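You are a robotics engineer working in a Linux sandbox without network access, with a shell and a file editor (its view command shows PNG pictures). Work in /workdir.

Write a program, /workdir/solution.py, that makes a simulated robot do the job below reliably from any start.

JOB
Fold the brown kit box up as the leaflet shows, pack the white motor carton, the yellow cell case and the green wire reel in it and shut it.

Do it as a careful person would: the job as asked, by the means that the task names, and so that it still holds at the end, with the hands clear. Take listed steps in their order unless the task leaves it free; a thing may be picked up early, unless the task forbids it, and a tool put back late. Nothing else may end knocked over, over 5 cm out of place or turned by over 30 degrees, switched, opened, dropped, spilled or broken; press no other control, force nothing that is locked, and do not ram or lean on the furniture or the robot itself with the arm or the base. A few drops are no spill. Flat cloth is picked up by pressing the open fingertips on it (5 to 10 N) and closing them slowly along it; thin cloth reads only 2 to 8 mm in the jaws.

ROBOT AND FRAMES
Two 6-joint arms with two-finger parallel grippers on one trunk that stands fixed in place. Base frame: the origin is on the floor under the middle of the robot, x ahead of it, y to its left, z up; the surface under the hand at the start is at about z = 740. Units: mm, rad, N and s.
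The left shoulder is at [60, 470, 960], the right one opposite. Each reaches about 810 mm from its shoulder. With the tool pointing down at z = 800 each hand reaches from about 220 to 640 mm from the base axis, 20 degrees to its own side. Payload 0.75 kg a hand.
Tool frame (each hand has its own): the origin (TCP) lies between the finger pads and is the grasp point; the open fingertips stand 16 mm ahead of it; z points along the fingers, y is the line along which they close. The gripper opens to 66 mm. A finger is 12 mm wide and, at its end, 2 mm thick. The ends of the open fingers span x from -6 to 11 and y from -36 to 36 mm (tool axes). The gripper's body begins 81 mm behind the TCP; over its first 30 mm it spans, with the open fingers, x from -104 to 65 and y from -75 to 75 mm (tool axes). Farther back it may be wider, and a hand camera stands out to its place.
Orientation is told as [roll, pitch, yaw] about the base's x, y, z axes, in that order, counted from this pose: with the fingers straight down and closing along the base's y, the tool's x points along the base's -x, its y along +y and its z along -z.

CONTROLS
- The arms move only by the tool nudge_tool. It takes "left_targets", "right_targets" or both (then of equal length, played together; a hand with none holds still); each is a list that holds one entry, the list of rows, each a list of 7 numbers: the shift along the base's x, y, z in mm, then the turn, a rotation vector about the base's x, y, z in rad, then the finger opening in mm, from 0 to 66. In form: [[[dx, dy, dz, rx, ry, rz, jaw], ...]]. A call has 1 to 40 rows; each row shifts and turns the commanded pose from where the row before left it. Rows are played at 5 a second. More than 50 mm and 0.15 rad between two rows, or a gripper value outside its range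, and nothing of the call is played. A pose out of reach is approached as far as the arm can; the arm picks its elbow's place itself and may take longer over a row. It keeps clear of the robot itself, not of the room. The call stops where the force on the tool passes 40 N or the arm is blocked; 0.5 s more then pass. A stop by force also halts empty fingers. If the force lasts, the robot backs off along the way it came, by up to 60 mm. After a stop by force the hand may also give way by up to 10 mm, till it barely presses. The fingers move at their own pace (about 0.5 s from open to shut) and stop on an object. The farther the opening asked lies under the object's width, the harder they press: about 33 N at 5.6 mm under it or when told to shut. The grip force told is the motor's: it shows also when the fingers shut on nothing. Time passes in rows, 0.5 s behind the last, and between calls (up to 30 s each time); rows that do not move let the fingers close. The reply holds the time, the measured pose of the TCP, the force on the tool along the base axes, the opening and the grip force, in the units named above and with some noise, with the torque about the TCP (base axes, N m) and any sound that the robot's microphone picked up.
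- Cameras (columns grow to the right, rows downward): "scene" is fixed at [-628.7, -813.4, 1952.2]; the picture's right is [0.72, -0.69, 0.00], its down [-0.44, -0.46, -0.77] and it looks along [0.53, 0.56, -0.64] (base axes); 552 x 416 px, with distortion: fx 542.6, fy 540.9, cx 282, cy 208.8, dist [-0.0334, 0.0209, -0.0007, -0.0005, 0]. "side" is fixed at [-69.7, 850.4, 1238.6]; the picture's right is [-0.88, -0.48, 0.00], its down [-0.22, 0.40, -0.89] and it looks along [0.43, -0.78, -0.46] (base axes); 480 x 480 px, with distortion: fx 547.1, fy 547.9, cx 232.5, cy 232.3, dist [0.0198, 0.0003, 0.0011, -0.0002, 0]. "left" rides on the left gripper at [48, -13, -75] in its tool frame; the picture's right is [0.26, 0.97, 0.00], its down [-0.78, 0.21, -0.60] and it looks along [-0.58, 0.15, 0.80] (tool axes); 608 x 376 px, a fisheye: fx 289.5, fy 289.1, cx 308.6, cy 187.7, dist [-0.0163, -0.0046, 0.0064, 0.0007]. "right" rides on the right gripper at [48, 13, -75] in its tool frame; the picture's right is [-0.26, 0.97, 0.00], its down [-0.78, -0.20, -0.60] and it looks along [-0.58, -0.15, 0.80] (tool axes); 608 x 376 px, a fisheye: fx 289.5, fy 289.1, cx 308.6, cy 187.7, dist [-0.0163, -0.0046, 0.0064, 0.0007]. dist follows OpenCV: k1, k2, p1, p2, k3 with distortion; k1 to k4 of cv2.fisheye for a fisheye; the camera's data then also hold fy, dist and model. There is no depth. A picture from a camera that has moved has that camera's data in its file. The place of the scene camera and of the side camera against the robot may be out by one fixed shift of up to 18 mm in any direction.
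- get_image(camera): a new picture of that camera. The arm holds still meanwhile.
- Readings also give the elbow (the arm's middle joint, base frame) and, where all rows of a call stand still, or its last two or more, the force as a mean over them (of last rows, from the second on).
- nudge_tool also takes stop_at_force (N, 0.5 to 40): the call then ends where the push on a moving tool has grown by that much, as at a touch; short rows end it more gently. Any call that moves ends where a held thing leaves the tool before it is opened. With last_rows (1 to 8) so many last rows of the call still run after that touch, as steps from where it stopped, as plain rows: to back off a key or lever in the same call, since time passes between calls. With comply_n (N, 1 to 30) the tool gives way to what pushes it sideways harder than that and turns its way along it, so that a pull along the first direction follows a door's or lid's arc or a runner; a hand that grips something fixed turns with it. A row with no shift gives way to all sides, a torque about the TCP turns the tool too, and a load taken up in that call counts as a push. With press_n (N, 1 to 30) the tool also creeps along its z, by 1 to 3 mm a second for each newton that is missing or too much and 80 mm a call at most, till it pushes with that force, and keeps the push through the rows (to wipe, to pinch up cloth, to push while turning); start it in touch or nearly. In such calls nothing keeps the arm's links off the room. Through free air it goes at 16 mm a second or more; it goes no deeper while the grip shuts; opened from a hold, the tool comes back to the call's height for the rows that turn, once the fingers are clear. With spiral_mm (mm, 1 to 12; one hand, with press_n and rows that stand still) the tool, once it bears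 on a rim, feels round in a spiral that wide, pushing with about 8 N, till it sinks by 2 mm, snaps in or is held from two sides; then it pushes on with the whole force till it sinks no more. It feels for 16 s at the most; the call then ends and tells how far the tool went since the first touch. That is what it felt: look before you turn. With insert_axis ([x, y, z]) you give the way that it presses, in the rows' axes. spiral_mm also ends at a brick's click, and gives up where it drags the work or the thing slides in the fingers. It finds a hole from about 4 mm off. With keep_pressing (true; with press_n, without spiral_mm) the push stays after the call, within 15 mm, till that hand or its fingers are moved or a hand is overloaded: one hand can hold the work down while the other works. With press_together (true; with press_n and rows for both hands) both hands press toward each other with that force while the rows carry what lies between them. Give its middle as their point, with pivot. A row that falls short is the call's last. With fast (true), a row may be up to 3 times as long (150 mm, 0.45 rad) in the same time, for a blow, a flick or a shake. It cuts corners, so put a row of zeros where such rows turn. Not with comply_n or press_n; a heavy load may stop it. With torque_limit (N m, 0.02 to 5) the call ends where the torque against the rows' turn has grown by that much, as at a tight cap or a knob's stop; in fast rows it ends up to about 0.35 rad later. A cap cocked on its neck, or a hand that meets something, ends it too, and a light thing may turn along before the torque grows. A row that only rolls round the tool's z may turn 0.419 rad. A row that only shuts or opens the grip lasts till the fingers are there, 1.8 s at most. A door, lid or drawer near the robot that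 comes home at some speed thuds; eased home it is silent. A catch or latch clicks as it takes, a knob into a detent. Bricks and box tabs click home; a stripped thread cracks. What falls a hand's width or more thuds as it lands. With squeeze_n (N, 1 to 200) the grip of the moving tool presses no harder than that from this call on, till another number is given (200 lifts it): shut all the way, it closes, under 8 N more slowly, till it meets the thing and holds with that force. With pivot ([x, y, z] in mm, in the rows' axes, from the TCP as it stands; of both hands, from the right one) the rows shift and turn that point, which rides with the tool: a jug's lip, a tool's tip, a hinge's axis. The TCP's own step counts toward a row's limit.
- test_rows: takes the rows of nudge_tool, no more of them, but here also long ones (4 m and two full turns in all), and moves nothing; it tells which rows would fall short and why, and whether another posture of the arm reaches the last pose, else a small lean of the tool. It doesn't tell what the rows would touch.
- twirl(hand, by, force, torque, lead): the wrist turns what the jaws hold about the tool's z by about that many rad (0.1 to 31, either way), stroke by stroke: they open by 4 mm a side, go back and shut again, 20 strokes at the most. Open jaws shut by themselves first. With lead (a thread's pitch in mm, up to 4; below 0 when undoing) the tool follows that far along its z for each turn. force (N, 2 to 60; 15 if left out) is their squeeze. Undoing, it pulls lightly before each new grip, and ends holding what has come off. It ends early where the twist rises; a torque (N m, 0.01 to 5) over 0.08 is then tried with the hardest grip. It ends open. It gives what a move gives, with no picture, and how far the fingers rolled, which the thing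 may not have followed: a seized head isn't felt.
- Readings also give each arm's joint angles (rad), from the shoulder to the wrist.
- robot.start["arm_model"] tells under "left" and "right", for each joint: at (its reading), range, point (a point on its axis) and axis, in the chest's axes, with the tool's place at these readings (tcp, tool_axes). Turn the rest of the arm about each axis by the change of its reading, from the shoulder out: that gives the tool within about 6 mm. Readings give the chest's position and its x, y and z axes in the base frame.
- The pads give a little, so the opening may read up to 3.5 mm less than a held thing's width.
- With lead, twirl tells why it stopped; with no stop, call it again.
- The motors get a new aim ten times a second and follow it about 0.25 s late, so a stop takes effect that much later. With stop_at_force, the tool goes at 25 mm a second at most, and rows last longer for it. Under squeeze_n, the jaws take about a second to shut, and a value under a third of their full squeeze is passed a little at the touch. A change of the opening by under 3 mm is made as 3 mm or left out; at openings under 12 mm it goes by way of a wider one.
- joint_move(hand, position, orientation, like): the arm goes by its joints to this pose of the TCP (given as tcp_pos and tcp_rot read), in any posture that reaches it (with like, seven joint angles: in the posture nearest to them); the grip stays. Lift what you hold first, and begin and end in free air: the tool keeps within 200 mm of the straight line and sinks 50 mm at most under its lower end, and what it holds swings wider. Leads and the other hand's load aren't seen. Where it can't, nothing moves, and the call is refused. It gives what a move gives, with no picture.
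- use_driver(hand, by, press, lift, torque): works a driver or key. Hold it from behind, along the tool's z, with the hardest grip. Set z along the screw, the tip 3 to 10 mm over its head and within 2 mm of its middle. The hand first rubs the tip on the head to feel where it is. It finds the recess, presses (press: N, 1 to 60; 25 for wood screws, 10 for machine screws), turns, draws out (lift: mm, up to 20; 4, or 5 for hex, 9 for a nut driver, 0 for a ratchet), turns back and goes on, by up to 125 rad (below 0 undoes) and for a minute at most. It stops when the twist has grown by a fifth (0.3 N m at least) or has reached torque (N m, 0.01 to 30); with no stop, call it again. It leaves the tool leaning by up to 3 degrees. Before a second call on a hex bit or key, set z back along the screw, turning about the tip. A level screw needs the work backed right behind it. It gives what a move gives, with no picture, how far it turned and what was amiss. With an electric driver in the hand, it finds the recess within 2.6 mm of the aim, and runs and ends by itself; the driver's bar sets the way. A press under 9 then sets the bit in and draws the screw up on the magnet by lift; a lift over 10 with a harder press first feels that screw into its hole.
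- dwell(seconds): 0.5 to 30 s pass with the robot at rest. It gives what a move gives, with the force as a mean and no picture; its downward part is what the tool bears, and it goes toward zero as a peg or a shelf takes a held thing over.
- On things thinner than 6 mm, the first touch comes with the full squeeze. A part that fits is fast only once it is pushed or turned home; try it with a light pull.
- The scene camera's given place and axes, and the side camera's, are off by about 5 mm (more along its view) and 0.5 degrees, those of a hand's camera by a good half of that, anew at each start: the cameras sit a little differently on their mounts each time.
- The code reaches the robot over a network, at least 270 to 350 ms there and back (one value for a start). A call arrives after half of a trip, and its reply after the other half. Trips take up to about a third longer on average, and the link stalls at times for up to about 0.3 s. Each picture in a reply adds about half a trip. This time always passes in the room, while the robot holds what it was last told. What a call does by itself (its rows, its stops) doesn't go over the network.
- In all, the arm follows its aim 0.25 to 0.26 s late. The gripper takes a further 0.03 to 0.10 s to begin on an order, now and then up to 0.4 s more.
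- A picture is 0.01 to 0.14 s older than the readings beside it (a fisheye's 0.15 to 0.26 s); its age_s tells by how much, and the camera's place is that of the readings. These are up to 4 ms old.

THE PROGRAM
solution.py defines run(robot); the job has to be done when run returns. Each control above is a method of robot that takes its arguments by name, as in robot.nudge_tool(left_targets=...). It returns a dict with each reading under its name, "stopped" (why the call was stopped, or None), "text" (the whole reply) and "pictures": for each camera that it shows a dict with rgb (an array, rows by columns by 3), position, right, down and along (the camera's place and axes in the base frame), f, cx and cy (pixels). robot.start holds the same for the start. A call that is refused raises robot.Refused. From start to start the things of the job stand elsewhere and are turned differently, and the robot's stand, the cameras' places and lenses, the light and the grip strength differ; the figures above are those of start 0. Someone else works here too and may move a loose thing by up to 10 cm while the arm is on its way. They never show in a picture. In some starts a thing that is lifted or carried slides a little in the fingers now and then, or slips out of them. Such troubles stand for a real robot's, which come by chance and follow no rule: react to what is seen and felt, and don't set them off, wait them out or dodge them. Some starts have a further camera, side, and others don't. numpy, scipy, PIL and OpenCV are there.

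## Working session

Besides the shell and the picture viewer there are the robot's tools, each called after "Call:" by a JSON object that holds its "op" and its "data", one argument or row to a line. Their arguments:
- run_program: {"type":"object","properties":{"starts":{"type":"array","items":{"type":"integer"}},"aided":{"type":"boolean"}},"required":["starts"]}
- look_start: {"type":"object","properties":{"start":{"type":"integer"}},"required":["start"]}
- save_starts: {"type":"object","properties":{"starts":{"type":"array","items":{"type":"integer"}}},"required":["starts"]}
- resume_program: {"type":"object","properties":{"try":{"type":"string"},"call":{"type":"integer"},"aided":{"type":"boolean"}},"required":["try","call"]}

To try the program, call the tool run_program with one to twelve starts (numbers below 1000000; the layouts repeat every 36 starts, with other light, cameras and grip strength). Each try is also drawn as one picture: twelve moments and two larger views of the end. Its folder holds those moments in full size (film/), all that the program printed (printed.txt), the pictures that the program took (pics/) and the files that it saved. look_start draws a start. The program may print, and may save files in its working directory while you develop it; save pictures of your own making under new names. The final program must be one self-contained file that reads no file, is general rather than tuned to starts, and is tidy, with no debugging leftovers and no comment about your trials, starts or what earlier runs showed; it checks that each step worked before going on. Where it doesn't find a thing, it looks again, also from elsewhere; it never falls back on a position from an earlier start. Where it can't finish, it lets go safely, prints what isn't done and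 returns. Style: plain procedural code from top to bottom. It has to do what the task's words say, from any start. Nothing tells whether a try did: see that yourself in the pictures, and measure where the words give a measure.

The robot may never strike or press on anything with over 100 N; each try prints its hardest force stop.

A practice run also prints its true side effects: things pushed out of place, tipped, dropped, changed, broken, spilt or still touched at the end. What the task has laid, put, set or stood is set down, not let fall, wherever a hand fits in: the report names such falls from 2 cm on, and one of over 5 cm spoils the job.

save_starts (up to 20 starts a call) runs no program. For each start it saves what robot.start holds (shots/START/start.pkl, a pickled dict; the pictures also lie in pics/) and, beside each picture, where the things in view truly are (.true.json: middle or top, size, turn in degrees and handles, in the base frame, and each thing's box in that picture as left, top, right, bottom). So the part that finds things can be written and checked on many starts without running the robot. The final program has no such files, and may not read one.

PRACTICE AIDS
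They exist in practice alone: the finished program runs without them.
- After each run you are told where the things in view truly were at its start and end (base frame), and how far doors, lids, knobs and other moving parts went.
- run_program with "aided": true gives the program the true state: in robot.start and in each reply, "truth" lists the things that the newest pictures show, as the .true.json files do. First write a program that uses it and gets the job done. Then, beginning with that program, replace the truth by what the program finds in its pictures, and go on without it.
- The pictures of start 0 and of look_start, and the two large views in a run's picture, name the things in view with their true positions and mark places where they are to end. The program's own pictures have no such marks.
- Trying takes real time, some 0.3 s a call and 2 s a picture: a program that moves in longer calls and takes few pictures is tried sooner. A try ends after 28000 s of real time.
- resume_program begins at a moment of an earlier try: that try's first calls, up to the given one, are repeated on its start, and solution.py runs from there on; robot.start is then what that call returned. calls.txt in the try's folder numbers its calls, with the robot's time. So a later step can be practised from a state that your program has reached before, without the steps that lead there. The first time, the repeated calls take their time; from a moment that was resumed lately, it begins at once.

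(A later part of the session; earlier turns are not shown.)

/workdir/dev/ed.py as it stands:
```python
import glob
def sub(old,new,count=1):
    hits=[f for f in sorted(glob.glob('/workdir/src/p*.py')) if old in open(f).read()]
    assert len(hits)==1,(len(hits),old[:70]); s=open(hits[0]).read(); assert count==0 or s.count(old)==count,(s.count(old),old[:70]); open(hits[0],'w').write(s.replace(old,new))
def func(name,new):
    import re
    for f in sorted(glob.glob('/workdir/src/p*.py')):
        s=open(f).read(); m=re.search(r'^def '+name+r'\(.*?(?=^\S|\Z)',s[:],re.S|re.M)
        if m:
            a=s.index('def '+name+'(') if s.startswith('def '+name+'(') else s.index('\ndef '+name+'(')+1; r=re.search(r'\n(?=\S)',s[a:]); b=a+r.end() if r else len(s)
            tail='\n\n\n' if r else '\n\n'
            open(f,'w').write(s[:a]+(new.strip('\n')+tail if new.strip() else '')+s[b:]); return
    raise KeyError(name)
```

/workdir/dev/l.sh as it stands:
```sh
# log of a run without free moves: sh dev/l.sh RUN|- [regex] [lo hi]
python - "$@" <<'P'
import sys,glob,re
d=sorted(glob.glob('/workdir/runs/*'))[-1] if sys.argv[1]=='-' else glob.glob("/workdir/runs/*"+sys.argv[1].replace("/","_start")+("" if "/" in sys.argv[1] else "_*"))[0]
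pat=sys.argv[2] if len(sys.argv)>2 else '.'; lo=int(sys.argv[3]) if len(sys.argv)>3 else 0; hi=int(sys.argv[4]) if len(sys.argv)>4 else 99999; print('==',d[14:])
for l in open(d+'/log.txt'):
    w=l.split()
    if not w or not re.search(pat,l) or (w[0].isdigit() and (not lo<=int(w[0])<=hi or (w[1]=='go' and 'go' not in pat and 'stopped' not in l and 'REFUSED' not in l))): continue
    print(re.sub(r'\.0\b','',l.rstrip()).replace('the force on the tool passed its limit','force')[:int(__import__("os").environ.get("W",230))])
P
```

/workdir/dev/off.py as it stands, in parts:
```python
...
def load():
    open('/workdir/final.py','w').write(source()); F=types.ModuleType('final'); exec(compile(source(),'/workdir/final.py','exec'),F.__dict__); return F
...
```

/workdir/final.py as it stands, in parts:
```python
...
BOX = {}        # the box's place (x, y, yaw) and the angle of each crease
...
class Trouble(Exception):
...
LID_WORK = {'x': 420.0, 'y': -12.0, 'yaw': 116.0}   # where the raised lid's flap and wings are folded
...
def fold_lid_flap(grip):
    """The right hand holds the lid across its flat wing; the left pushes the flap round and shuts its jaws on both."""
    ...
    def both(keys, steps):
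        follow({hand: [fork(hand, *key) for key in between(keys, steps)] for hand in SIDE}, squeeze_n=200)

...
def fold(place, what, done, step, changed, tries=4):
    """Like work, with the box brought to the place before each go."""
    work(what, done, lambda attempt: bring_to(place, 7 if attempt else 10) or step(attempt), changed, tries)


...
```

Call:
{"op": "resume_program", "data": {
  "try": "142_start76",
  "call": 440,
  "aided": true
}}

```text
start 76: the program ran to its end; ended at 913 s after 87 calls; force stops 0; side effects: none; picture: runs/144_start76/film.png
truly, at the start (base frame, mm): brown kit box middle [450.0, 220.0, 741.0], turned 176.0 degrees; white motor carton middle [588.0, 501.0, 755.0], turned 64.0 degrees; brown kit box inside top [450.0, 218.0, 743.0], turned 176.0 degrees; yellow cell case middle [436.0, -302.0, 751.0], turned 157.0 degrees; green wire reel middle [412.0, 469.0, 754.0], turned 18.0 degrees; brown kit box right front ear middle [348.0, 345.0, 741.0], turned to -0.0 degrees (shut 90.0, open 0.0); brown kit box right lid wing middle [332.0, -3.0, 741.0], turned to 0.0 degrees (shut 90.0, open 0.0); brown kit box inner wall middle [462.0, 391.0, 741.0], turned to 0.0 degrees (shut 90.0, open 0.0); brown kit box wall top middle [460.0, 364.0, 741.0], turned to -0.0 degrees (shut 90.0, open 0.0); brown kit box front wall middle [458.0, 336.0, 741.0], turned to -0.0 degrees (shut 90.0, open 0.0); brown kit box right back ear middle [331.0, 113.0, 741.0], turned to 0.0 degrees (shut 90.0, open 0.0); brown kit box lid middle [433.0, -7.0, 741.0], turned to 0.0 degrees (shut 90.0, open 0.0); brown kit box lid flap middle [425.0, -113.0, 741.0], turned to 0.0 degrees (shut 90.0, open 0.0); brown kit box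 back wall middle [441.0, 104.0, 741.0], turned to -0.0 degrees (shut 90.0, open 0.0); brown kit box right side middle [339.0, 228.0, 741.0], turned to 0.0 degrees (shut 90.0, open 0.0); brown kit box left front ear middle [569.0, 329.0, 741.0], turned to -0.0 degrees (shut 90.0, open 0.0)
truly, at the end (base frame, mm): brown kit box middle [428.0, -8.0, 741.0], turned 117.0 degrees; white motor carton middle [588.0, 501.0, 755.0], turned 64.0 degrees; brown kit box inside top [427.0, -9.0, 743.0], turned 117.0 degrees; yellow cell case middle [440.0, -384.0, 751.0], turned -180.0 degrees; green wire reel middle [412.0, 469.0, 754.0], turned 18.0 degrees; brown kit box left lid wing middle [314.0, -178.0, 849.0], turned to 0.2 degrees (shut 90.0, open 0.0); brown kit box lid flap middle [244.0, -100.0, 926.0], turned to 99.9 degrees (shut 90.0, open 0.0); brown kit box lid middle [270.0, -87.0, 846.0], turned to 15.3 degrees (shut 90.0, open 0.0); brown kit box left back ear middle [375.0, -100.0, 765.0], turned to 88.5 degrees (shut 90.0, open 0.0); brown kit box left side middle [467.0, -85.0, 766.0], turned to 91.5 degrees (shut 90.0, open 0.0); brown kit box right side middle [390.0, 69.0, 766.0], turned to 90.4 degrees (shut 90.0, open 0.0); brown kit box back wall middle [330.0, -57.0, 758.0], turned to 41.1 degrees (shut 90.0, open 0.0); brown kit box right lid wing middle [243.0, -2.0, 859.0], turned to 72.9 degrees (shut 90.0, open 0.0); brown kit box wall top middle [508.0, 32.0, 790.0], turned to 91.1 degrees (shut 90.0, open 0.0); brown kit box front wall middle [510.0, 33.0, 766.0], turned to 89.4 degrees (shut 90.0, open 0.0); brown kit box inner wall middle [504.0, 30.0, 766.0], turned to 88.1 degrees (shut 90.0, open 0.0)
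truly, parts that move: brown kit box right front ear turns from 90 (shut) to 0 (open) degrees: -0 at the start, -0 to -0 on the way, -0 at the end; brown kit box right lid wing turns from 90 (shut) to 0 (open) degrees: 0 at the start, 0 to 73 on the way, 72.9 at the end; brown kit box inner wall turns from 90 (shut) to 0 (open) degrees: 0 at the start, 0 to 88.1 on the way, 88.1 at the end; brown kit box wall top turns from 90 (shut) to 0 (open) degrees: -0 at the start, -0 to 91.2 on the way, 91.1 at the end; brown kit box front wall turns from 90 (shut) to 0 (open) degrees: -0 at the start, -0 to 89.4 on the way, 89.4 at the end; brown kit box right back ear turns from 90 (shut) to 0 (open) degrees: 0 at the start, 0 to 88.2 on the way, 88 at the end; brown kit box lid turns from 90 (shut) to 0 (open) degrees: 0 at the start, 0 to 19.4 on the way, 15.3 at the end; brown kit box lid flap turns from 90 (shut) to 0 (open) degrees: 0 at the start, 0 to 166.6 on the way, 99.9 at the end
```

```bash
cd /workdir; W=130 sh dev/l.sh - "row|T |LOOK|Error|TROUBLE" | head -30
```

```text
== 144_start76
test says every row is in reach
      row 2 [427.2 -6.1 117.1] back=44 lid=16 flap=1 X=255 out=-78 front=320 r=329 a=104 g=0
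      row 4 [427.8 -6 117.1] back=44 lid=16 flap=1 X=215 out=-52 front=277 r=282 a=101 g=0
      row 6 [428 -5.9 117.1] back=44 lid=15 flap=1 X=169 out=-25 front=234 r=236 a=96 g=0
      row 8 [428.7 -5.8 116.9] back=44 lid=15 flap=1 X=129 out=2 front=193 r=193 a=89 g=0
      row 10 [428.8 -5.6 116.9] back=44 lid=15 flap=1 X=88 out=26 front=148 r=150 a=80 g=0
      row 12 [429.1 -5.6 116.9] back=44 lid=15 flap=1 X=45 out=51 front=104 r=116 a=64 g=0
      row 14 [429.1 -5.6 116.9] back=44 lid=15 flap=1 X=2 out=78 front=60 r=98 a=38 g=0
      row 16 [429.3 -5.7 116.8] back=44 lid=15 flap=1 X=-39 out=103 front=17 r=105 a=9 g=0
      row 18 [429.5 -5.5 116.9] back=44 lid=15 flap=1 X=-39 out=58 front=-11 r=59 a=-10 g=0
      row 19 [429.6 -5.3 116.9] back=44 lid=15 flap=1 X=-39 out=53 front=-14 r=55 a=-15 g=0
      row 2 [429.6 -5.3 116.9] back=44 lid=15 flap=1 X=-39 out=41 front=-13 r=43 a=-18 g=0
      row 4 [429.7 -5.3 116.9] back=44 lid=15 flap=1 X=-41 out=33 front=-10 r=35 a=-17 g=0
      row 6 [429.5 -6.1 116.7] back=44 lid=15 flap=6 X=-40 out=33 front=-7 r=34 a=-12 g=0
      row 8 [427.1 -9.4 116.3] back=45 lid=16 flap=13 X=-41 out=31 front=-6 r=31 a=-11 g=6
      row 10 [426.3 -9.8 116.2] back=46 lid=16 flap=24 X=-41 out=29 front=3 r=29 a=5 g=13
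      row 12 [424.3 -9.3 116.4] back=44 lid=19 flap=29 X=-41 out=27 front=5 r=27 a=10 g=20
      row 14 [424 -9.5 116.3] back=44 lid=19 flap=34 X=-41 out=27 front=8 r=28 a=17 g=25
      row 16 [423 -9.6 116.4] back=44 lid=19 flap=49 X=-41 out=23 front=15 r=27 a=33 g=30
      row 18 [424.8 -8.4 116.6] back=44 lid=18 flap=66 X=-43 out=18 front=23 r=29 a=52 g=35
      row 20 [424.4 -6.7 116.9] back=44 lid=17 flap=81 X=-42 out=11 front=28 r=30 a=68 g=38
      row 22 [427.3 -5.8 116.9] back=44 lid=15 flap=98 X=-42 out=4 front=30 r=30 a=83 g=38
      row 24 [428.4 -5.2 116.8] back=44 lid=15 flap=122 X=-41 out=-6 front=28 r=28 a=102 g=39
      row 26 [429.3 -4.4 117] back=44 lid=15 flap=137 X=-33 out=-15 front=26 r=30 a=120 g=39
      row 28 [429.8 -4.5 116.9] back=44 lid=14 flap=139 X=-28 out=-18 front=28 r=33 a=123 g=36
      row 30 [428.1 -5.8 116.9] back=44 lid=15 flap=126 X=-26 out=-23 front=34 r=41 a=125 g=36
      row 32 [428.1 -6.7 116.7] back=44 lid=15 flap=143 X=-25 out=-23 front=23 r=33 a=136 g=25
      row 34 [428.3 -7.7 116.5] back=45 lid=15 flap=156 X=-24 out=-25 front=12 r=28 a=153 g=16
      row 36 [428.6 -7.8 116.4] back=45 lid=15 flap=166 X=-24 out=-24 front=6 r=25 a=167 g=10
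```

```bash
cd /workdir; ls; cat dev/flapres.py; grep -n "def fold_lid_flap" -A75 final.py
```

```text
cache
cand_141.py
dev
final.py
geo.py
good_121.py
m.png
m2.png
pics
runs
shots
solution.py
src
start0
summ.py
import sys,os; sys.path.insert(0,'/workdir/dev')
import harness, numpy as np
F=harness.F; H=harness.H
def ang(b,t=None):
    s=' '.join(f"{n}={b[n]:.0f}"+(f"/{t[n]:.0f}" if t else '') for n in('back','lid','flap'))
    if t is None:
        p,R=F.tip_pose('left',F.joints('left')); o=H['off']; bb={**b,'x':b['x']+o[0],'y':b['y']+o[1]}
        q=F.local(p,bb)-F.on_lid(b['back'],b['lid'],173); q=q@F.turn('x',b['back']+b['lid']); q[2]+=F.gap('left')/2
        s+=f" X={q[0]:.0f} out={q[1]:.0f} front={q[2]:.0f} r={np.hypot(q[1],q[2]):.0f} a={np.degrees(np.arctan2(q[2],q[1])):.0f} g={F.gap('left'):.0f}"
    return s
harness.angles=ang
SPLIT=SPLITVALUE
CALL={'76':440,'79':497,'80':439,'74':415}
def run(robot): harness.go(robot,'',('142',CALL[os.getcwd().split('t')[-1]]),lambda: harness.ex('''
pw=pinch_wing
def pinch_wing(*a):
    pw(*a); H['split']=%d
fo=follow
def follow(paths,**k):
    try: return fo(paths,**k)
    finally:
        if len(paths)>1: H['split']=0
if H is not None and %d:
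    cl=call
    def call(c,**k):
        r=cl(c,**k)
        if c=='nudge_tool' and H.get('split') and r['stopped']: raise SystemError('stop')
        return r
try:
    fold(LID_WORK, 'folding the flap', lambda: BOX['flap'] > 86, lambda attempt: fold_lid_flap(10), ['back', 'flap'], 1)
except SystemError: pass
'''%(SPLIT,SPLIT)))
1198:def fold_lid_flap(grip):
1199-    """The right hand holds the lid across its flat wing; the left pushes the flap round and shuts its jaws on both."""
1200-    def pushing(out, front, jaw, force=0):
1201-        """The front fingertip so far beyond the crease and before the lid.
1202-
1203-        While it pushes, it keeps in line with the right hand's fingertips, else the lid would pivot between them.
1204-        """
1205-        tip = [np.interp(out, [-31, -13], [-26, -44]), 173 + out, front - jaw / 2]
1206-        return at_lid(tip, lean(-131, 90, 90), jaw, force * unit(np.array([0, -front, out])))
1207-
1208-    pinch_wing('wing-', 112, 75, 0, -30)
1209-    keys = [(54, -16, 0, 0), (27, -16, 0, 0), (27, -4, 0, 0), (26, 4, 10, 3), (23, 10, 20, 4), (19, 15, 28, 4),
1210-            (10, 20, 36, 4), (0, 23, 38, 4), (-12, 24, 38, 4), (-24, 26, 38, 3), (-30, 29, 34, 0), (-31, 18, 20, 0),
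1211-            *[(-31, grip - 1, grip, 0)] * 2]
1212-    path = [pushing(*key) for key in between(keys, 3)]
1213-    travel({'left': path[0]}, 1020)
1214-    follow({'left': path, 'right': [(*aim('right'), 0, -step[3]) for step in path]}, squeeze_n=200)
1215-    call('dwell', seconds=2)
1216-    keys = [keys[-1][:3], (-31, 24, 30), (-31, 52, 66), (-20, 52, 66), (40, 52, 66)]
1217-    follow({'left': [pushing(*key) for key in between(keys, 4)]})
1218-    BOX['flap'] = 94
1219-    follow({'right': [on_wing('wing-', 112, 75, 0, radius, 56) for radius in (-30, -30, -30, -10, 10, 40, 66)]})
1220-    for hand in SIDE:
1221-        lift(hand, 70)
1222-
1223-
1224-def slide_tray(goal):
1225-    """Slides the tray by a wall within reach; by the front wall last, as each squeeze loosens its tabs a little."""
1226-    grips = [grip for grip in ('side+', 'side-', 'front') if comfortable(GRIPS[grip][0], *on_wall(grip)[:2])]
1227-    grip, path = (grips + ['front'])[0], []
1228-    take_wall(grip, 12)
1229-    for place in poses_between(dict(BOX), goal, 14):
1230-        BOX.update(place)
1231-        path.append(on_wall(grip))
1232-    follow({GRIPS[grip][0]: path + path[-1:]})
1233-    leave_wall(grip)
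1234-
1235-
1236-# ---------------------------------------------------------------- the items
1237-
1238-def spot_item(views, name):
1239-    """Notes where an item lies, if one of the views shows it clearly."""
1240-    place, score = max((find_item(view, name) for view in views), key=lambda found: found[1])
1241-    if score > 1.5:
1242-        ITEM[name] = place
1243-    return score > 1.5
1244-
1245-
1246-def search_item(name):
1247-    """Looks over the table for an item from one place after another."""
1248-    places = (380, 380, 0, 0), (520, 380, 0, 18), (420, 400, 50, 10), (420, 200, 0, 5), (560, 250, -30, 25)
1249-    for x, y, toward, tilt in places:
1250-        if spot_item(both_pictures({hand: (x, y * SIDE[hand]) for hand in SIDE}, toward, tilt, 360), name):
1251-            return
1252-    raise Trouble(f'the {name} was not found')
1253-
1254-
1255-def grasp_plan(name, hand, place, goal, headings):
1256-    """The hand's axes at an item and at its goal, with the least lean and twist that the arm takes at both."""
1257-    towards = range(-180, 180, 15) if name == 'wire reel' else (place[2], place[2] + 180)
1258-    for skew in ((0,), (-20, 20), (-40, 40)):
1259-        plans = []
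1260-        for tilt, aside, toward, roll, final in product(range(0, 41, 8), skew, towards, (0, 180), headings):
1261-            ends = ((np.r_[place[:2], TABLE + 9], lean(toward + aside, tilt, roll + aside)),
1262-                    (goal, lean(final + aside, tilt, roll + aside)))
1263-            if all(comfortable(hand, tip + [0, 0, rise], axes) for tip, axes in ends for rise in (0, 80)):
1264-                twists = [inverse(hand, tip - axes @ TIP, axes)[5] for tip, axes in ends]
1265-                plans.append((tilt + 5 * np.abs(twists).sum(), len(plans), ends[0][1], ends[1][1]))
1266-        if plans:
1267-            return min(plans)[2:]
1268-    raise Trouble(f'the {name} is out of reach')
1269-
1270-
1271-def carry(name, goal, headings):
1272-    """Looks at an item from close by, takes it across its width and sets it down with the fingertips at the goal."""
1273-    width = ITEMS[name][1]
```

```bash
cd /workdir; sed 's/SPLITVALUE/0/' dev/flapres.py > solution.py; ls runs | tail -20; grep -n "^def fold(" -A45 final.py; grep -n "^def run" -A90 final.py
```

```text
140_start28
140_start33
140_start35
140_start5
141_start72
141_start73
141_start74
141_start75
141_start76
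141_start77
141_start78
141_start79
141_start80
141_start81
142_start74
142_start76
142_start79
142_start80
143_start76
144_start76
1487:def fold(place, what, done, step, changed, tries=4):
1488-    """Like work, with the box brought to the place before each go."""
1489-    work(what, done, lambda attempt: bring_to(place, 7 if attempt else 10) or step(attempt), changed, tries)
1490-
1491-
1492-def fold_side(name):
1493-    """Folds a side wall up, and goes on till it is seen to stand upright."""
1494-    def step(attempt):
1495-        if attempt and name == 'side+' and BOX[name] < 20:  # the table's edge may have been in a finger's way
1496-            bring_to({**WORK, 'x': WORK['x'] + 20 * (BOX['x'] < WORK['x'] + 10)}, 8)
1497-        else:
1498-            bring_to(WORK, 7 if attempt else 10)
1499-        bend_side(name, overbend(92 if BOX[name] > 67 else 89), attempt)
1500-
1501-    ears = [ear for ear in PANELS if PANELS[ear][0] == name]
1502-    work(f'folding the {name} panel', lambda: BOX[name] > 84, step, [name] + ears, 12)
1503-
1504-
1505-def fold_tray():
1506-    """Side walls up, ears in, and the front wall rolled over its ears and locked."""
1507-    for name in ('side+', 'side-'):
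1508-        fold_side(name)
1509-    for name in ('front ear+', 'front ear-', 'back ear+', 'back ear-'):
1510-        fold(FRONT_WORK, f'folding the {name} panel', lambda: BOX[name] > 78,
1511-             lambda attempt: fold_ear(name, 155 + 4 * attempt), [name])
1512-    fold(FRONT_WORK, 'rolling the front wall', lambda: BOX['front'] > 80 and BOX['top'] + BOX['inner'] > 165,
1513-         lambda _: roll_front(), ['front'], 6)
1514-
1515-
1516-def fold_lid():
1517-    """Raises the lid, folds its wings and flap in and turns the tray round for packing."""
1518-    def wing(name, grip):
1519-        fold(LID_WORK, f'folding the {name} panel', lambda: BOX[name] > 66,
1520-             lambda attempt: fold_wing(name, grip, 130 + 2 * attempt), ['back', name])
1521-
1522-    fold(WORK, 'raising the lid', lambda: BOX['back'] > 28, lambda _: raise_lid(), ['back'])
1523-    wing('wing+', (135, 32))
1524-    fold(LID_WORK, 'folding the flap', lambda: BOX['flap'] > 86,
1525-         lambda attempt: fold_lid_flap(max(10 - 3 * attempt, 1)), ['back', 'flap'])
1526-    wing('wing-', (96, 64))     # the hand has to pass below the folded flap
1527-    bring_to(TRAY)
1528-
1529-
1530-def shut():
1531-    """Lowers the lid with its wings inside, tucks the flap in and presses it shut."""
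1532-    def step(attempt):
1552:def run(robot):
1553-    LINK.update(robot=robot, reply=robot.start, heard='', packed=False, pressed=False)
1554-    take_over(1)
1555-    try:
1556-        clear_the_way(calibrate())
1557-        fold_tray()
1558-        fold_lid()
1559-        pack()
1560-        shut()
1561-        print('The box is folded, packed and shut.')
1562-    except Trouble as why:
1563-        let_go()
1564-        print(f'Not done: {why}.')
```

Call:
{"op": "resume_program", "data": {
  "try": "142_start79",
  "call": 497,
  "aided": true
}}

```text
start 79: the program ran to its end; ended at 1000 s after 29 calls; force stops 0; side effects: none; picture: runs/145_start79/film.png
truly, at the start (base frame, mm): brown kit box middle [472.0, 63.0, 741.0], turned 149.0 degrees; white motor carton middle [691.0, 274.0, 755.0], turned -141.0 degrees; brown kit box inside top [471.0, 62.0, 743.0], turned 149.0 degrees; yellow cell case middle [391.0, -355.0, 751.0], turned 157.0 degrees; green wire reel middle [371.0, 304.0, 754.0], turned -40.0 degrees; brown kit box right front ear middle [438.0, 221.0, 741.0], turned to -0.0 degrees (shut 90.0, open 0.0); brown kit box right side middle [377.0, 120.0, 741.0], turned to 0.0 degrees (shut 90.0, open 0.0); brown kit box lid middle [355.0, -132.0, 741.0], turned to 0.0 degrees (shut 90.0, open 0.0); brown kit box right lid wing middle [267.0, -82.0, 741.0], turned to 0.0 degrees (shut 90.0, open 0.0); brown kit box back wall middle [412.0, -37.0, 741.0], turned to -0.0 degrees (shut 90.0, open 0.0); brown kit box right back ear middle [317.0, 21.0, 741.0], turned to 0.0 degrees (shut 90.0, open 0.0); brown kit box left lid wing middle [440.0, -187.0, 741.0], turned to 0.0 degrees (shut 90.0, open 0.0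); brown kit box lid flap middle [300.0, -223.0, 741.0], turned to 0.0 degrees (shut 90.0, open 0.0); brown kit box front wall middle [532.0, 163.0, 741.0], turned to -0.0 degrees (shut 90.0, open 0.0); brown kit box wall top middle [547.0, 187.0, 741.0], turned to -0.0 degrees (shut 90.0, open 0.0); brown kit box left back ear middle [508.0, -93.0, 741.0], turned to 0.0 degrees (shut 90.0, open 0.0)
truly, at the end (base frame, mm): brown kit box middle [426.0, -16.0, 741.0], turned 115.0 degrees; white motor carton middle [691.0, 274.0, 755.0], turned -141.0 degrees; brown kit box inside top [425.0, -17.0, 743.0], turned 115.0 degrees; yellow cell case middle [390.0, -386.0, 751.0], turned 179.0 degrees; green wire reel middle [381.0, 373.0, 754.0], turned -39.0 degrees; brown kit box left lid wing middle [311.0, -182.0, 851.0], turned to 0.1 degrees (shut 90.0, open 0.0); brown kit box lid flap middle [245.0, -101.0, 931.0], turned to 94.4 degrees (shut 90.0, open 0.0); brown kit box lid middle [269.0, -90.0, 848.0], turned to 17.3 degrees (shut 90.0, open 0.0); brown kit box left back ear middle [371.0, -107.0, 765.0], turned to 88.5 degrees (shut 90.0, open 0.0); brown kit box left side middle [463.0, -94.0, 766.0], turned to 91.5 degrees (shut 90.0, open 0.0); brown kit box right front ear middle [482.0, 73.0, 766.0], turned to 89.6 degrees (shut 90.0, open 0.0); brown kit box right side middle [390.0, 62.0, 766.0], turned to 90.5 degrees (shut 90.0, open 0.0); brown kit box back wall middle [327.0, -63.0, 758.0], turned to 41.4 degrees (shut 90.0, open 0.0); brown kit box right lid wing middle [245.0, -5.0, 860.0], turned to 73.3 degrees (shut 90.0, open 0.0); brown kit box wall top middle [506.0, 22.0, 791.0], turned to 90.4 degrees (shut 90.0, open 0.0); brown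 kit box left front ear middle [530.0, -30.0, 765.0], turned to 89.6 degrees (shut 90.0, open 0.0)
truly, parts that move: brown kit box right front ear turns from 90 (shut) to 0 (open) degrees: -0 at the start, -73.5 to 154.7 on the way, 89.6 at the end; brown kit box right side turns from 90 (shut) to 0 (open) degrees: 0 at the start, 0 to 159.4 on the way, 90.5 at the end; brown kit box lid turns from 90 (shut) to 0 (open) degrees: 0 at the start, -1.2 to 39 on the way, 17.3 at the end; brown kit box right lid wing turns from 90 (shut) to 0 (open) degrees: 0 at the start, 0 to 129.7 on the way, 73.3 at the end; brown kit box back wall turns from 90 (shut) to 0 (open) degrees: -0 at the start, -2.3 to 44.3 on the way, 41.4 at the end; brown kit box right back ear turns from 90 (shut) to 0 (open) degrees: 0 at the start, -73.5 to 154.3 on the way, 87.7 at the end; brown kit box left lid wing turns from 90 (shut) to 0 (open) degrees: 0 at the start, 0 to 0.2 on the way, 0.1 at the end; brown kit box lid flap turns from 90 (shut) to 0 (open) degrees: 0 at the start, 0 to 162.9 on the way, 94.4 at the end
```

Call:
{"op": "resume_program", "data": {
  "try": "142_start80",
  "call": 439,
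  "aided": true
}}

```text
start 80: the program ran to its end; ended at 889 s after 31 calls; force stops 0; side effects: none; picture: runs/146_start80/film.png
truly, at the start (base frame, mm): brown kit box middle [441.0, 72.0, 741.0], turned 174.0 degrees; white motor carton middle [570.0, 294.0, 755.0], turned 59.0 degrees; brown kit box inside top [441.0, 70.0, 743.0], turned 174.0 degrees; yellow cell case middle [561.0, -455.0, 751.0], turned -21.0 degrees; green wire reel middle [534.0, 426.0, 754.0], turned -53.0 degrees; brown kit box right front ear middle [343.0, 200.0, 741.0], turned to -0.0 degrees (shut 90.0, open 0.0); brown kit box inner wall middle [459.0, 243.0, 741.0], turned to 0.0 degrees (shut 90.0, open 0.0); brown kit box wall top middle [456.0, 215.0, 741.0], turned to -0.0 degrees (shut 90.0, open 0.0); brown kit box right back ear middle [319.0, -32.0, 741.0], turned to 0.0 degrees (shut 90.0, open 0.0); brown kit box front wall middle [453.0, 188.0, 741.0], turned to -0.0 degrees (shut 90.0, open 0.0); brown kit box right lid wing middle [317.0, -147.0, 741.0], turned to 0.0 degrees (shut 90.0, open 0.0); brown kit box back wall middle [429.0, -44.0, 741.0], turned to -0.0 degrees (shut 90.0, open 0.0); brown kit box right side middle [330.0, 83.0, 741.0], turned to 0.0 degrees (shut 90.0, open 0.0); brown kit box lid middle [418.0, -154.0, 741.0], turned to 0.0 degrees (shut 90.0, open 0.0); brown kit box left front ear middle [564.0, 177.0, 741.0], turned to -0.0 degrees (shut 90.0, open 0.0); brown kit box lid flap middle [407.0, -260.0, 741.0], turned to 0.0 degrees (shut 90.0, open 0.0)
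truly, at the end (base frame, mm): brown kit box middle [429.0, -11.0, 741.0], turned 115.0 degrees; white motor carton middle [439.0, 370.0, 755.0], turned 0.0 degrees; brown kit box inside top [427.0, -12.0, 743.0], turned 115.0 degrees; yellow cell case middle [561.0, -455.0, 751.0], turned -21.0 degrees; green wire reel middle [534.0, 426.0, 754.0], turned -53.0 degrees; brown kit box left lid wing middle [309.0, -180.0, 846.0], turned to 0.1 degrees (shut 90.0, open 0.0); brown kit box lid flap middle [239.0, -101.0, 925.0], turned to 95.4 degrees (shut 90.0, open 0.0); brown kit box lid middle [267.0, -88.0, 844.0], turned to 16.6 degrees (shut 90.0, open 0.0); brown kit box left back ear middle [373.0, -102.0, 765.0], turned to 88.8 degrees (shut 90.0, open 0.0); brown kit box left side middle [465.0, -89.0, 766.0], turned to 91.5 degrees (shut 90.0, open 0.0); brown kit box right side middle [392.0, 67.0, 766.0], turned to 90.6 degrees (shut 90.0, open 0.0); brown kit box right front ear middle [484.0, 78.0, 766.0], turned to 89.6 degrees (shut 90.0, open 0.0); brown kit box back wall middle [329.0, -59.0, 757.0], turned to 38.9 degrees (shut 90.0, open 0.0); brown kit box right lid wing middle [242.0, -3.0, 857.0], turned to 73.1 degrees (shut 90.0, open 0.0); brown kit box wall top middle [509.0, 27.0, 791.0], turned to 89.0 degrees (shut 90.0, open 0.0); brown kit box front wall middle [512.0, 28.0, 766.0], turned to 89.4 degrees (shut 90.0, open 0.0)
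truly, parts that move: brown kit box right front ear turns from 90 (shut) to 0 (open) degrees: -0 at the start, -74.9 to 153.9 on the way, 89.6 at the end; brown kit box inner wall turns from 90 (shut) to 0 (open) degrees: 0 at the start, 0 to 139.9 on the way, 90.1 at the end; brown kit box wall top turns from 90 (shut) to 0 (open) degrees: -0 at the start, -0 to 92.1 on the way, 89 at the end; brown kit box right back ear turns from 90 (shut) to 0 (open) degrees: 0 at the start, -74.9 to 154.1 on the way, 87.7 at the end; brown kit box front wall turns from 90 (shut) to 0 (open) degrees: -0 at the start, -8.8 to 90.7 on the way, 89.4 at the end; brown kit box right lid wing turns from 90 (shut) to 0 (open) degrees: 0 at the start, 0 to 129.2 on the way, 73.1 at the end; brown kit box back wall turns from 90 (shut) to 0 (open) degrees: -0 at the start, -2.3 to 44.7 on the way, 38.9 at the end; brown kit box right side turns from 90 (shut) to 0 (open) degrees: 0 at the start, 0 to 159.8 on the way, 90.6 at the end
```

Call:
{"op": "resume_program", "data": {
  "try": "142_start76",
  "call": 440,
  "aided": true
}}

```text
start 76: the program ran to its end; ended at 874 s after 31 calls; force stops 0; side effects: none; picture: runs/147_start76/film.png
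truly, at the start (base frame, mm): brown kit box middle [450.0, 220.0, 741.0], turned 176.0 degrees; white motor carton middle [588.0, 501.0, 755.0], turned 64.0 degrees; brown kit box inside top [450.0, 218.0, 743.0], turned 176.0 degrees; yellow cell case middle [436.0, -302.0, 751.0], turned 157.0 degrees; green wire reel middle [412.0, 469.0, 754.0], turned 18.0 degrees; brown kit box right front ear middle [348.0, 345.0, 741.0], turned to -0.0 degrees (shut 90.0, open 0.0); brown kit box right lid wing middle [332.0, -3.0, 741.0], turned to 0.0 degrees (shut 90.0, open 0.0); brown kit box inner wall middle [462.0, 391.0, 741.0], turned to 0.0 degrees (shut 90.0, open 0.0); brown kit box wall top middle [460.0, 364.0, 741.0], turned to -0.0 degrees (shut 90.0, open 0.0); brown kit box front wall middle [458.0, 336.0, 741.0], turned to -0.0 degrees (shut 90.0, open 0.0); brown kit box right back ear middle [331.0, 113.0, 741.0], turned to 0.0 degrees (shut 90.0, open 0.0); brown kit box lid middle [433.0, -7.0, 741.0], turned to 0.0 degrees (shut 90.0, open 0.0); brown kit box lid flap middle [425.0, -113.0, 741.0], turned to 0.0 degrees (shut 90.0, open 0.0); brown kit box back wall middle [441.0, 104.0, 741.0], turned to -0.0 degrees (shut 90.0, open 0.0); brown kit box right side middle [339.0, 228.0, 741.0], turned to 0.0 degrees (shut 90.0, open 0.0); brown kit box left front ear middle [569.0, 329.0, 741.0], turned to -0.0 degrees (shut 90.0, open 0.0)
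truly, at the end (base frame, mm): brown kit box middle [430.0, -8.0, 741.0], turned 116.0 degrees; white motor carton middle [588.0, 501.0, 755.0], turned 64.0 degrees; brown kit box inside top [429.0, -9.0, 743.0], turned 116.0 degrees; yellow cell case middle [440.0, -384.0, 751.0], turned -180.0 degrees; green wire reel middle [412.0, 469.0, 754.0], turned 18.0 degrees; brown kit box left lid wing middle [317.0, -175.0, 851.0], turned to 0.3 degrees (shut 90.0, open 0.0); brown kit box lid flap middle [251.0, -95.0, 930.0], turned to 98.3 degrees (shut 90.0, open 0.0); brown kit box lid middle [275.0, -84.0, 848.0], turned to 17.3 degrees (shut 90.0, open 0.0); brown kit box left back ear middle [376.0, -99.0, 765.0], turned to 88.5 degrees (shut 90.0, open 0.0); brown kit box left side middle [468.0, -85.0, 766.0], turned to 91.5 degrees (shut 90.0, open 0.0); brown kit box right side middle [392.0, 70.0, 766.0], turned to 90.4 degrees (shut 90.0, open 0.0); brown kit box back wall middle [331.0, -56.0, 758.0], turned to 41.5 degrees (shut 90.0, open 0.0); brown kit box right lid wing middle [249.0, 1.0, 860.0], turned to 73.0 degrees (shut 90.0, open 0.0); brown kit box wall top middle [510.0, 31.0, 790.0], turned to 91.2 degrees (shut 90.0, open 0.0); brown kit box front wall middle [513.0, 32.0, 766.0], turned to 89.4 degrees (shut 90.0, open 0.0); brown kit box inner wall middle [506.0, 29.0, 766.0], turned to 88.0 degrees (shut 90.0, open 0.0)
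truly, parts that move: brown kit box right front ear turns from 90 (shut) to 0 (open) degrees: -0 at the start, -0 to -0 on the way, -0 at the end; brown kit box right lid wing turns from 90 (shut) to 0 (open) degrees: 0 at the start, 0 to 73 on the way, 73 at the end; brown kit box inner wall turns from 90 (shut) to 0 (open) degrees: 0 at the start, 0 to 88 on the way, 88 at the end; brown kit box wall top turns from 90 (shut) to 0 (open) degrees: -0 at the start, -0 to 91.2 on the way, 91.2 at the end; brown kit box front wall turns from 90 (shut) to 0 (open) degrees: -0 at the start, -0 to 89.4 on the way, 89.4 at the end; brown kit box right back ear turns from 90 (shut) to 0 (open) degrees: 0 at the start, 0 to 88.2 on the way, 88 at the end; brown kit box lid turns from 90 (shut) to 0 (open) degrees: 0 at the start, 0 to 17.8 on the way, 17.3 at the end; brown kit box lid flap turns from 90 (shut) to 0 (open) degrees: 0 at the start, 0 to 166.8 on the way, 98.3 at the end
```

Call:
{"op": "resume_program", "data": {
  "try": "142_start74",
  "call": 415,
  "aided": true
}}

```text
start 74: the program ran to its end; ended at 869 s after 31 calls; force stops 0; side effects: none; picture: runs/148_start74/film.png
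truly, at the start (base frame, mm): brown kit box middle [444.0, 108.0, 741.0], turned 154.0 degrees; white motor carton middle [338.0, 338.0, 755.0], turned -93.0 degrees; brown kit box inside top [443.0, 106.0, 743.0], turned 154.0 degrees; yellow cell case middle [401.0, -481.0, 751.0], turned -117.0 degrees; green wire reel middle [618.0, 366.0, 754.0], turned 153.0 degrees; brown kit box lid middle [344.0, -97.0, 741.0], turned to 0.0 degrees (shut 90.0, open 0.0); brown kit box right lid wing middle [252.0, -55.0, 741.0], turned to 0.0 degrees (shut 90.0, open 0.0); brown kit box left lid wing middle [433.0, -144.0, 741.0], turned to 0.0 degrees (shut 90.0, open 0.0); brown kit box back wall middle [393.0, 3.0, 741.0], turned to -0.0 degrees (shut 90.0, open 0.0); brown kit box lid flap middle [297.0, -192.0, 741.0], turned to 0.0 degrees (shut 90.0, open 0.0); brown kit box right back ear middle [293.0, 52.0, 741.0], turned to 0.0 degrees (shut 90.0, open 0.0); brown kit box left back ear middle [493.0, -45.0, 741.0], turned to 0.0 degrees (shut 90.0, open 0.0); brown kit box right side middle [344.0, 156.0, 741.0], turned to 0.0 degrees (shut 90.0, open 0.0); brown kit box left side middle [544.0, 59.0, 741.0], turned to 0.0 degrees (shut 90.0, open 0.0); brown kit box right front ear middle [396.0, 262.0, 741.0], turned to -0.0 degrees (shut 90.0, open 0.0); brown kit box front wall middle [495.0, 212.0, 741.0], turned to -0.0 degrees (shut 90.0, open 0.0)
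truly, at the end (base frame, mm): brown kit box middle [428.0, -10.0, 741.0], turned 116.0 degrees; white motor carton middle [325.0, 374.0, 755.0], turned -29.0 degrees; brown kit box inside top [427.0, -10.0, 743.0], turned 116.0 degrees; yellow cell case middle [401.0, -481.0, 751.0], turned -117.0 degrees; green wire reel middle [618.0, 366.0, 754.0], turned 153.0 degrees; brown kit box left lid wing middle [309.0, -179.0, 847.0], turned to 0.3 degrees (shut 90.0, open 0.0); brown kit box lid flap middle [239.0, -100.0, 925.0], turned to 95.5 degrees (shut 90.0, open 0.0); brown kit box lid middle [267.0, -87.0, 844.0], turned to 16.5 degrees (shut 90.0, open 0.0); brown kit box left back ear middle [373.0, -101.0, 765.0], turned to 88.2 degrees (shut 90.0, open 0.0); brown kit box left side middle [465.0, -87.0, 766.0], turned to 91.5 degrees (shut 90.0, open 0.0); brown kit box right side middle [391.0, 68.0, 766.0], turned to 90.7 degrees (shut 90.0, open 0.0); brown kit box right front ear middle [483.0, 80.0, 766.0], turned to 89.6 degrees (shut 90.0, open 0.0); brown kit box back wall middle [328.0, -57.0, 757.0], turned to 39.0 degrees (shut 90.0, open 0.0); brown kit box right lid wing middle [241.0, -2.0, 857.0], turned to 73.2 degrees (shut 90.0, open 0.0); brown kit box wall top middle [508.0, 28.0, 791.0], turned to 89.4 degrees (shut 90.0, open 0.0); brown kit box left front ear middle [532.0, -23.0, 765.0], turned to 89.6 degrees (shut 90.0, open 0.0)
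truly, parts that move: brown kit box lid turns from 90 (shut) to 0 (open) degrees: 0 at the start, -1.2 to 38.6 on the way, 16.5 at the end; brown kit box right lid wing turns from 90 (shut) to 0 (open) degrees: 0 at the start, 0 to 129 on the way, 73.2 at the end; brown kit box left lid wing turns from 90 (shut) to 0 (open) degrees: 0 at the start, 0 to 0.4 on the way, 0.3 at the end; brown kit box back wall turns from 90 (shut) to 0 (open) degrees: -0 at the start, -2.2 to 44.8 on the way, 39 at the end; brown kit box lid flap turns from 90 (shut) to 0 (open) degrees: 0 at the start, 0 to 162.8 on the way, 95.5 at the end; brown kit box right back ear turns from 90 (shut) to 0 (open) degrees: 0 at the start, -73.3 to 154.1 on the way, 87.9 at the end; brown kit box left back ear turns from 90 (shut) to 0 (open) degrees: 0 at the start, -76 to 154.7 on the way, 88.2 at the end; brown kit box right side turns from 90 (shut) to 0 (open) degrees: 0 at the start, 0 to 159.4 on the way, 90.7 at the end
```

```bash
cd /workdir/dev; cat > /tmp/e.py <<'EOF'
from ed import *
sub('''def fold_lid_flap(grip):
    """The right hand holds the lid across its flat wing; the left pushes the flap round and shuts its jaws on both."""
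''','''def fold_lid_flap(attempt):
    """The right hand holds the lid across its flat wing; the left pushes the flap round and shuts its jaws on both.

    Each further attempt pushes nearer to the crease, where the finger can't slip off the flap, and shuts farther.
    """
''')
sub('''    keys = [(54, -16, 0, 0), (27, -16, 0, 0), (27, -4, 0, 0), (26, 4, 10, 3), (23, 10, 20, 4), (19, 15, 28, 4),
            (10, 20, 36, 4), (0, 23, 38, 4), (-12, 24, 38, 4), (-24, 26, 38, 3), (-30, 29, 34, 0), (-31, 18, 20, 0),
            *[(-31, grip - 1, grip, 0)] * 2]
''','''    radius, grip = 1 - 0.08 * attempt, max(10 - 3 * attempt, 1)
    arc = (27, -4, 0, 0), (26, 4, 10, 3), (23, 10, 20, 4), (19, 15, 28, 4), (10, 20, 36, 4), (0, 23, 38, 4)
    keys = [(54, -16, 0, 0), (27 * radius, -16, 0, 0),
            *[(out * radius, front * radius, jaw, force) for out, front, jaw, force in arc],
            (-12, 24, 38, 4), (-24, 26, 38, 3), (-30, 29, 34, 0), (-31, 18, 20, 0), *[(-31, grip - 1, grip, 0)] * 2]
''')
sub('''    fold(LID_WORK, 'folding the flap', lambda: BOX['flap'] > 86,
         lambda attempt: fold_lid_flap(max(10 - 3 * attempt, 1)), ['back', 'flap'])
''','''    fold(LID_WORK, 'folding the flap', lambda: BOX['flap'] > 86, fold_lid_flap, ['back', 'flap'])
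''')
EOF
PYTHONPATH=. python /tmp/e.py; python -c "import off; off.load()"; cd ..; grep -n "def fold_lid_flap" -A30 final.py; awk 'length>120' final.py | wc -l; cp final.py solution.py; cp final.py cand_149.py
```

```text
1198:def fold_lid_flap(attempt):
1199-    """The right hand holds the lid across its flat wing; the left pushes the flap round and shuts its jaws on both.
1200-
1201-    Each further attempt pushes nearer to the crease, where the finger can't slip off the flap, and shuts farther.
1202-    """
1203-    def pushing(out, front, jaw, force=0):
1204-        """The front fingertip so far beyond the crease and before the lid.
1205-
1206-        While it pushes, it keeps in line with the right hand's fingertips, else the lid would pivot between them.
1207-        """
1208-        tip = [np.interp(out, [-31, -13], [-26, -44]), 173 + out, front - jaw / 2]
1209-        return at_lid(tip, lean(-131, 90, 90), jaw, force * unit(np.array([0, -front, out])))
1210-
1211-    pinch_wing('wing-', 112, 75, 0, -30)
1212-    radius, grip = 1 - 0.08 * attempt, max(10 - 3 * attempt, 1)
1213-    arc = (27, -4, 0, 0), (26, 4, 10, 3), (23, 10, 20, 4), (19, 15, 28, 4), (10, 20, 36, 4), (0, 23, 38, 4)
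1214-    keys = [(54, -16, 0, 0), (27 * radius, -16, 0, 0),
1215-            *[(out * radius, front * radius, jaw, force) for out, front, jaw, force in arc],
1216-            (-12, 24, 38, 4), (-24, 26, 38, 3), (-30, 29, 34, 0), (-31, 18, 20, 0), *[(-31, grip - 1, grip, 0)] * 2]
1217-    path = [pushing(*key) for key in between(keys, 3)]
1218-    travel({'left': path[0]}, 1020)
1219-    follow({'left': path, 'right': [(*aim('right'), 0, -step[3]) for step in path]}, squeeze_n=200)
1220-    call('dwell', seconds=2)
1221-    keys = [keys[-1][:3], (-31, 24, 30), (-31, 52, 66), (-20, 52, 66), (40, 52, 66)]
1222-    follow({'left': [pushing(*key) for key in between(keys, 4)]})
1223-    BOX['flap'] = 94
1224-    follow({'right': [on_wing('wing-', 112, 75, 0, radius, 56) for radius in (-30, -30, -30, -10, 10, 40, 66)]})
1225-    for hand in SIDE:
1226-        lift(hand, 70)
1227-
1228-
0
```

```bash
cd /workdir/dev; cat > /tmp/e.py <<'EOF'
from ed import *
sub("radius, grip = 1 - 0.08 * attempt,","scale, grip = 1 - 0.08 * attempt,")
sub("(27 * radius, -16, 0, 0),","(27 * scale, -16, 0, 0),")
sub("*[(out * radius, front * radius, jaw, force)","*[(out * scale, front * scale, jaw, force)")
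EOF
PYTHONPATH=. python /tmp/e.py; python -c "import off; off.load()"; cd ..; cp final.py solution.py; cp final.py cand_149.py; python -c "import solution"; rm -rf dev/src_cand149; cp -r src dev/src_cand149
```

```text
(no output)
```

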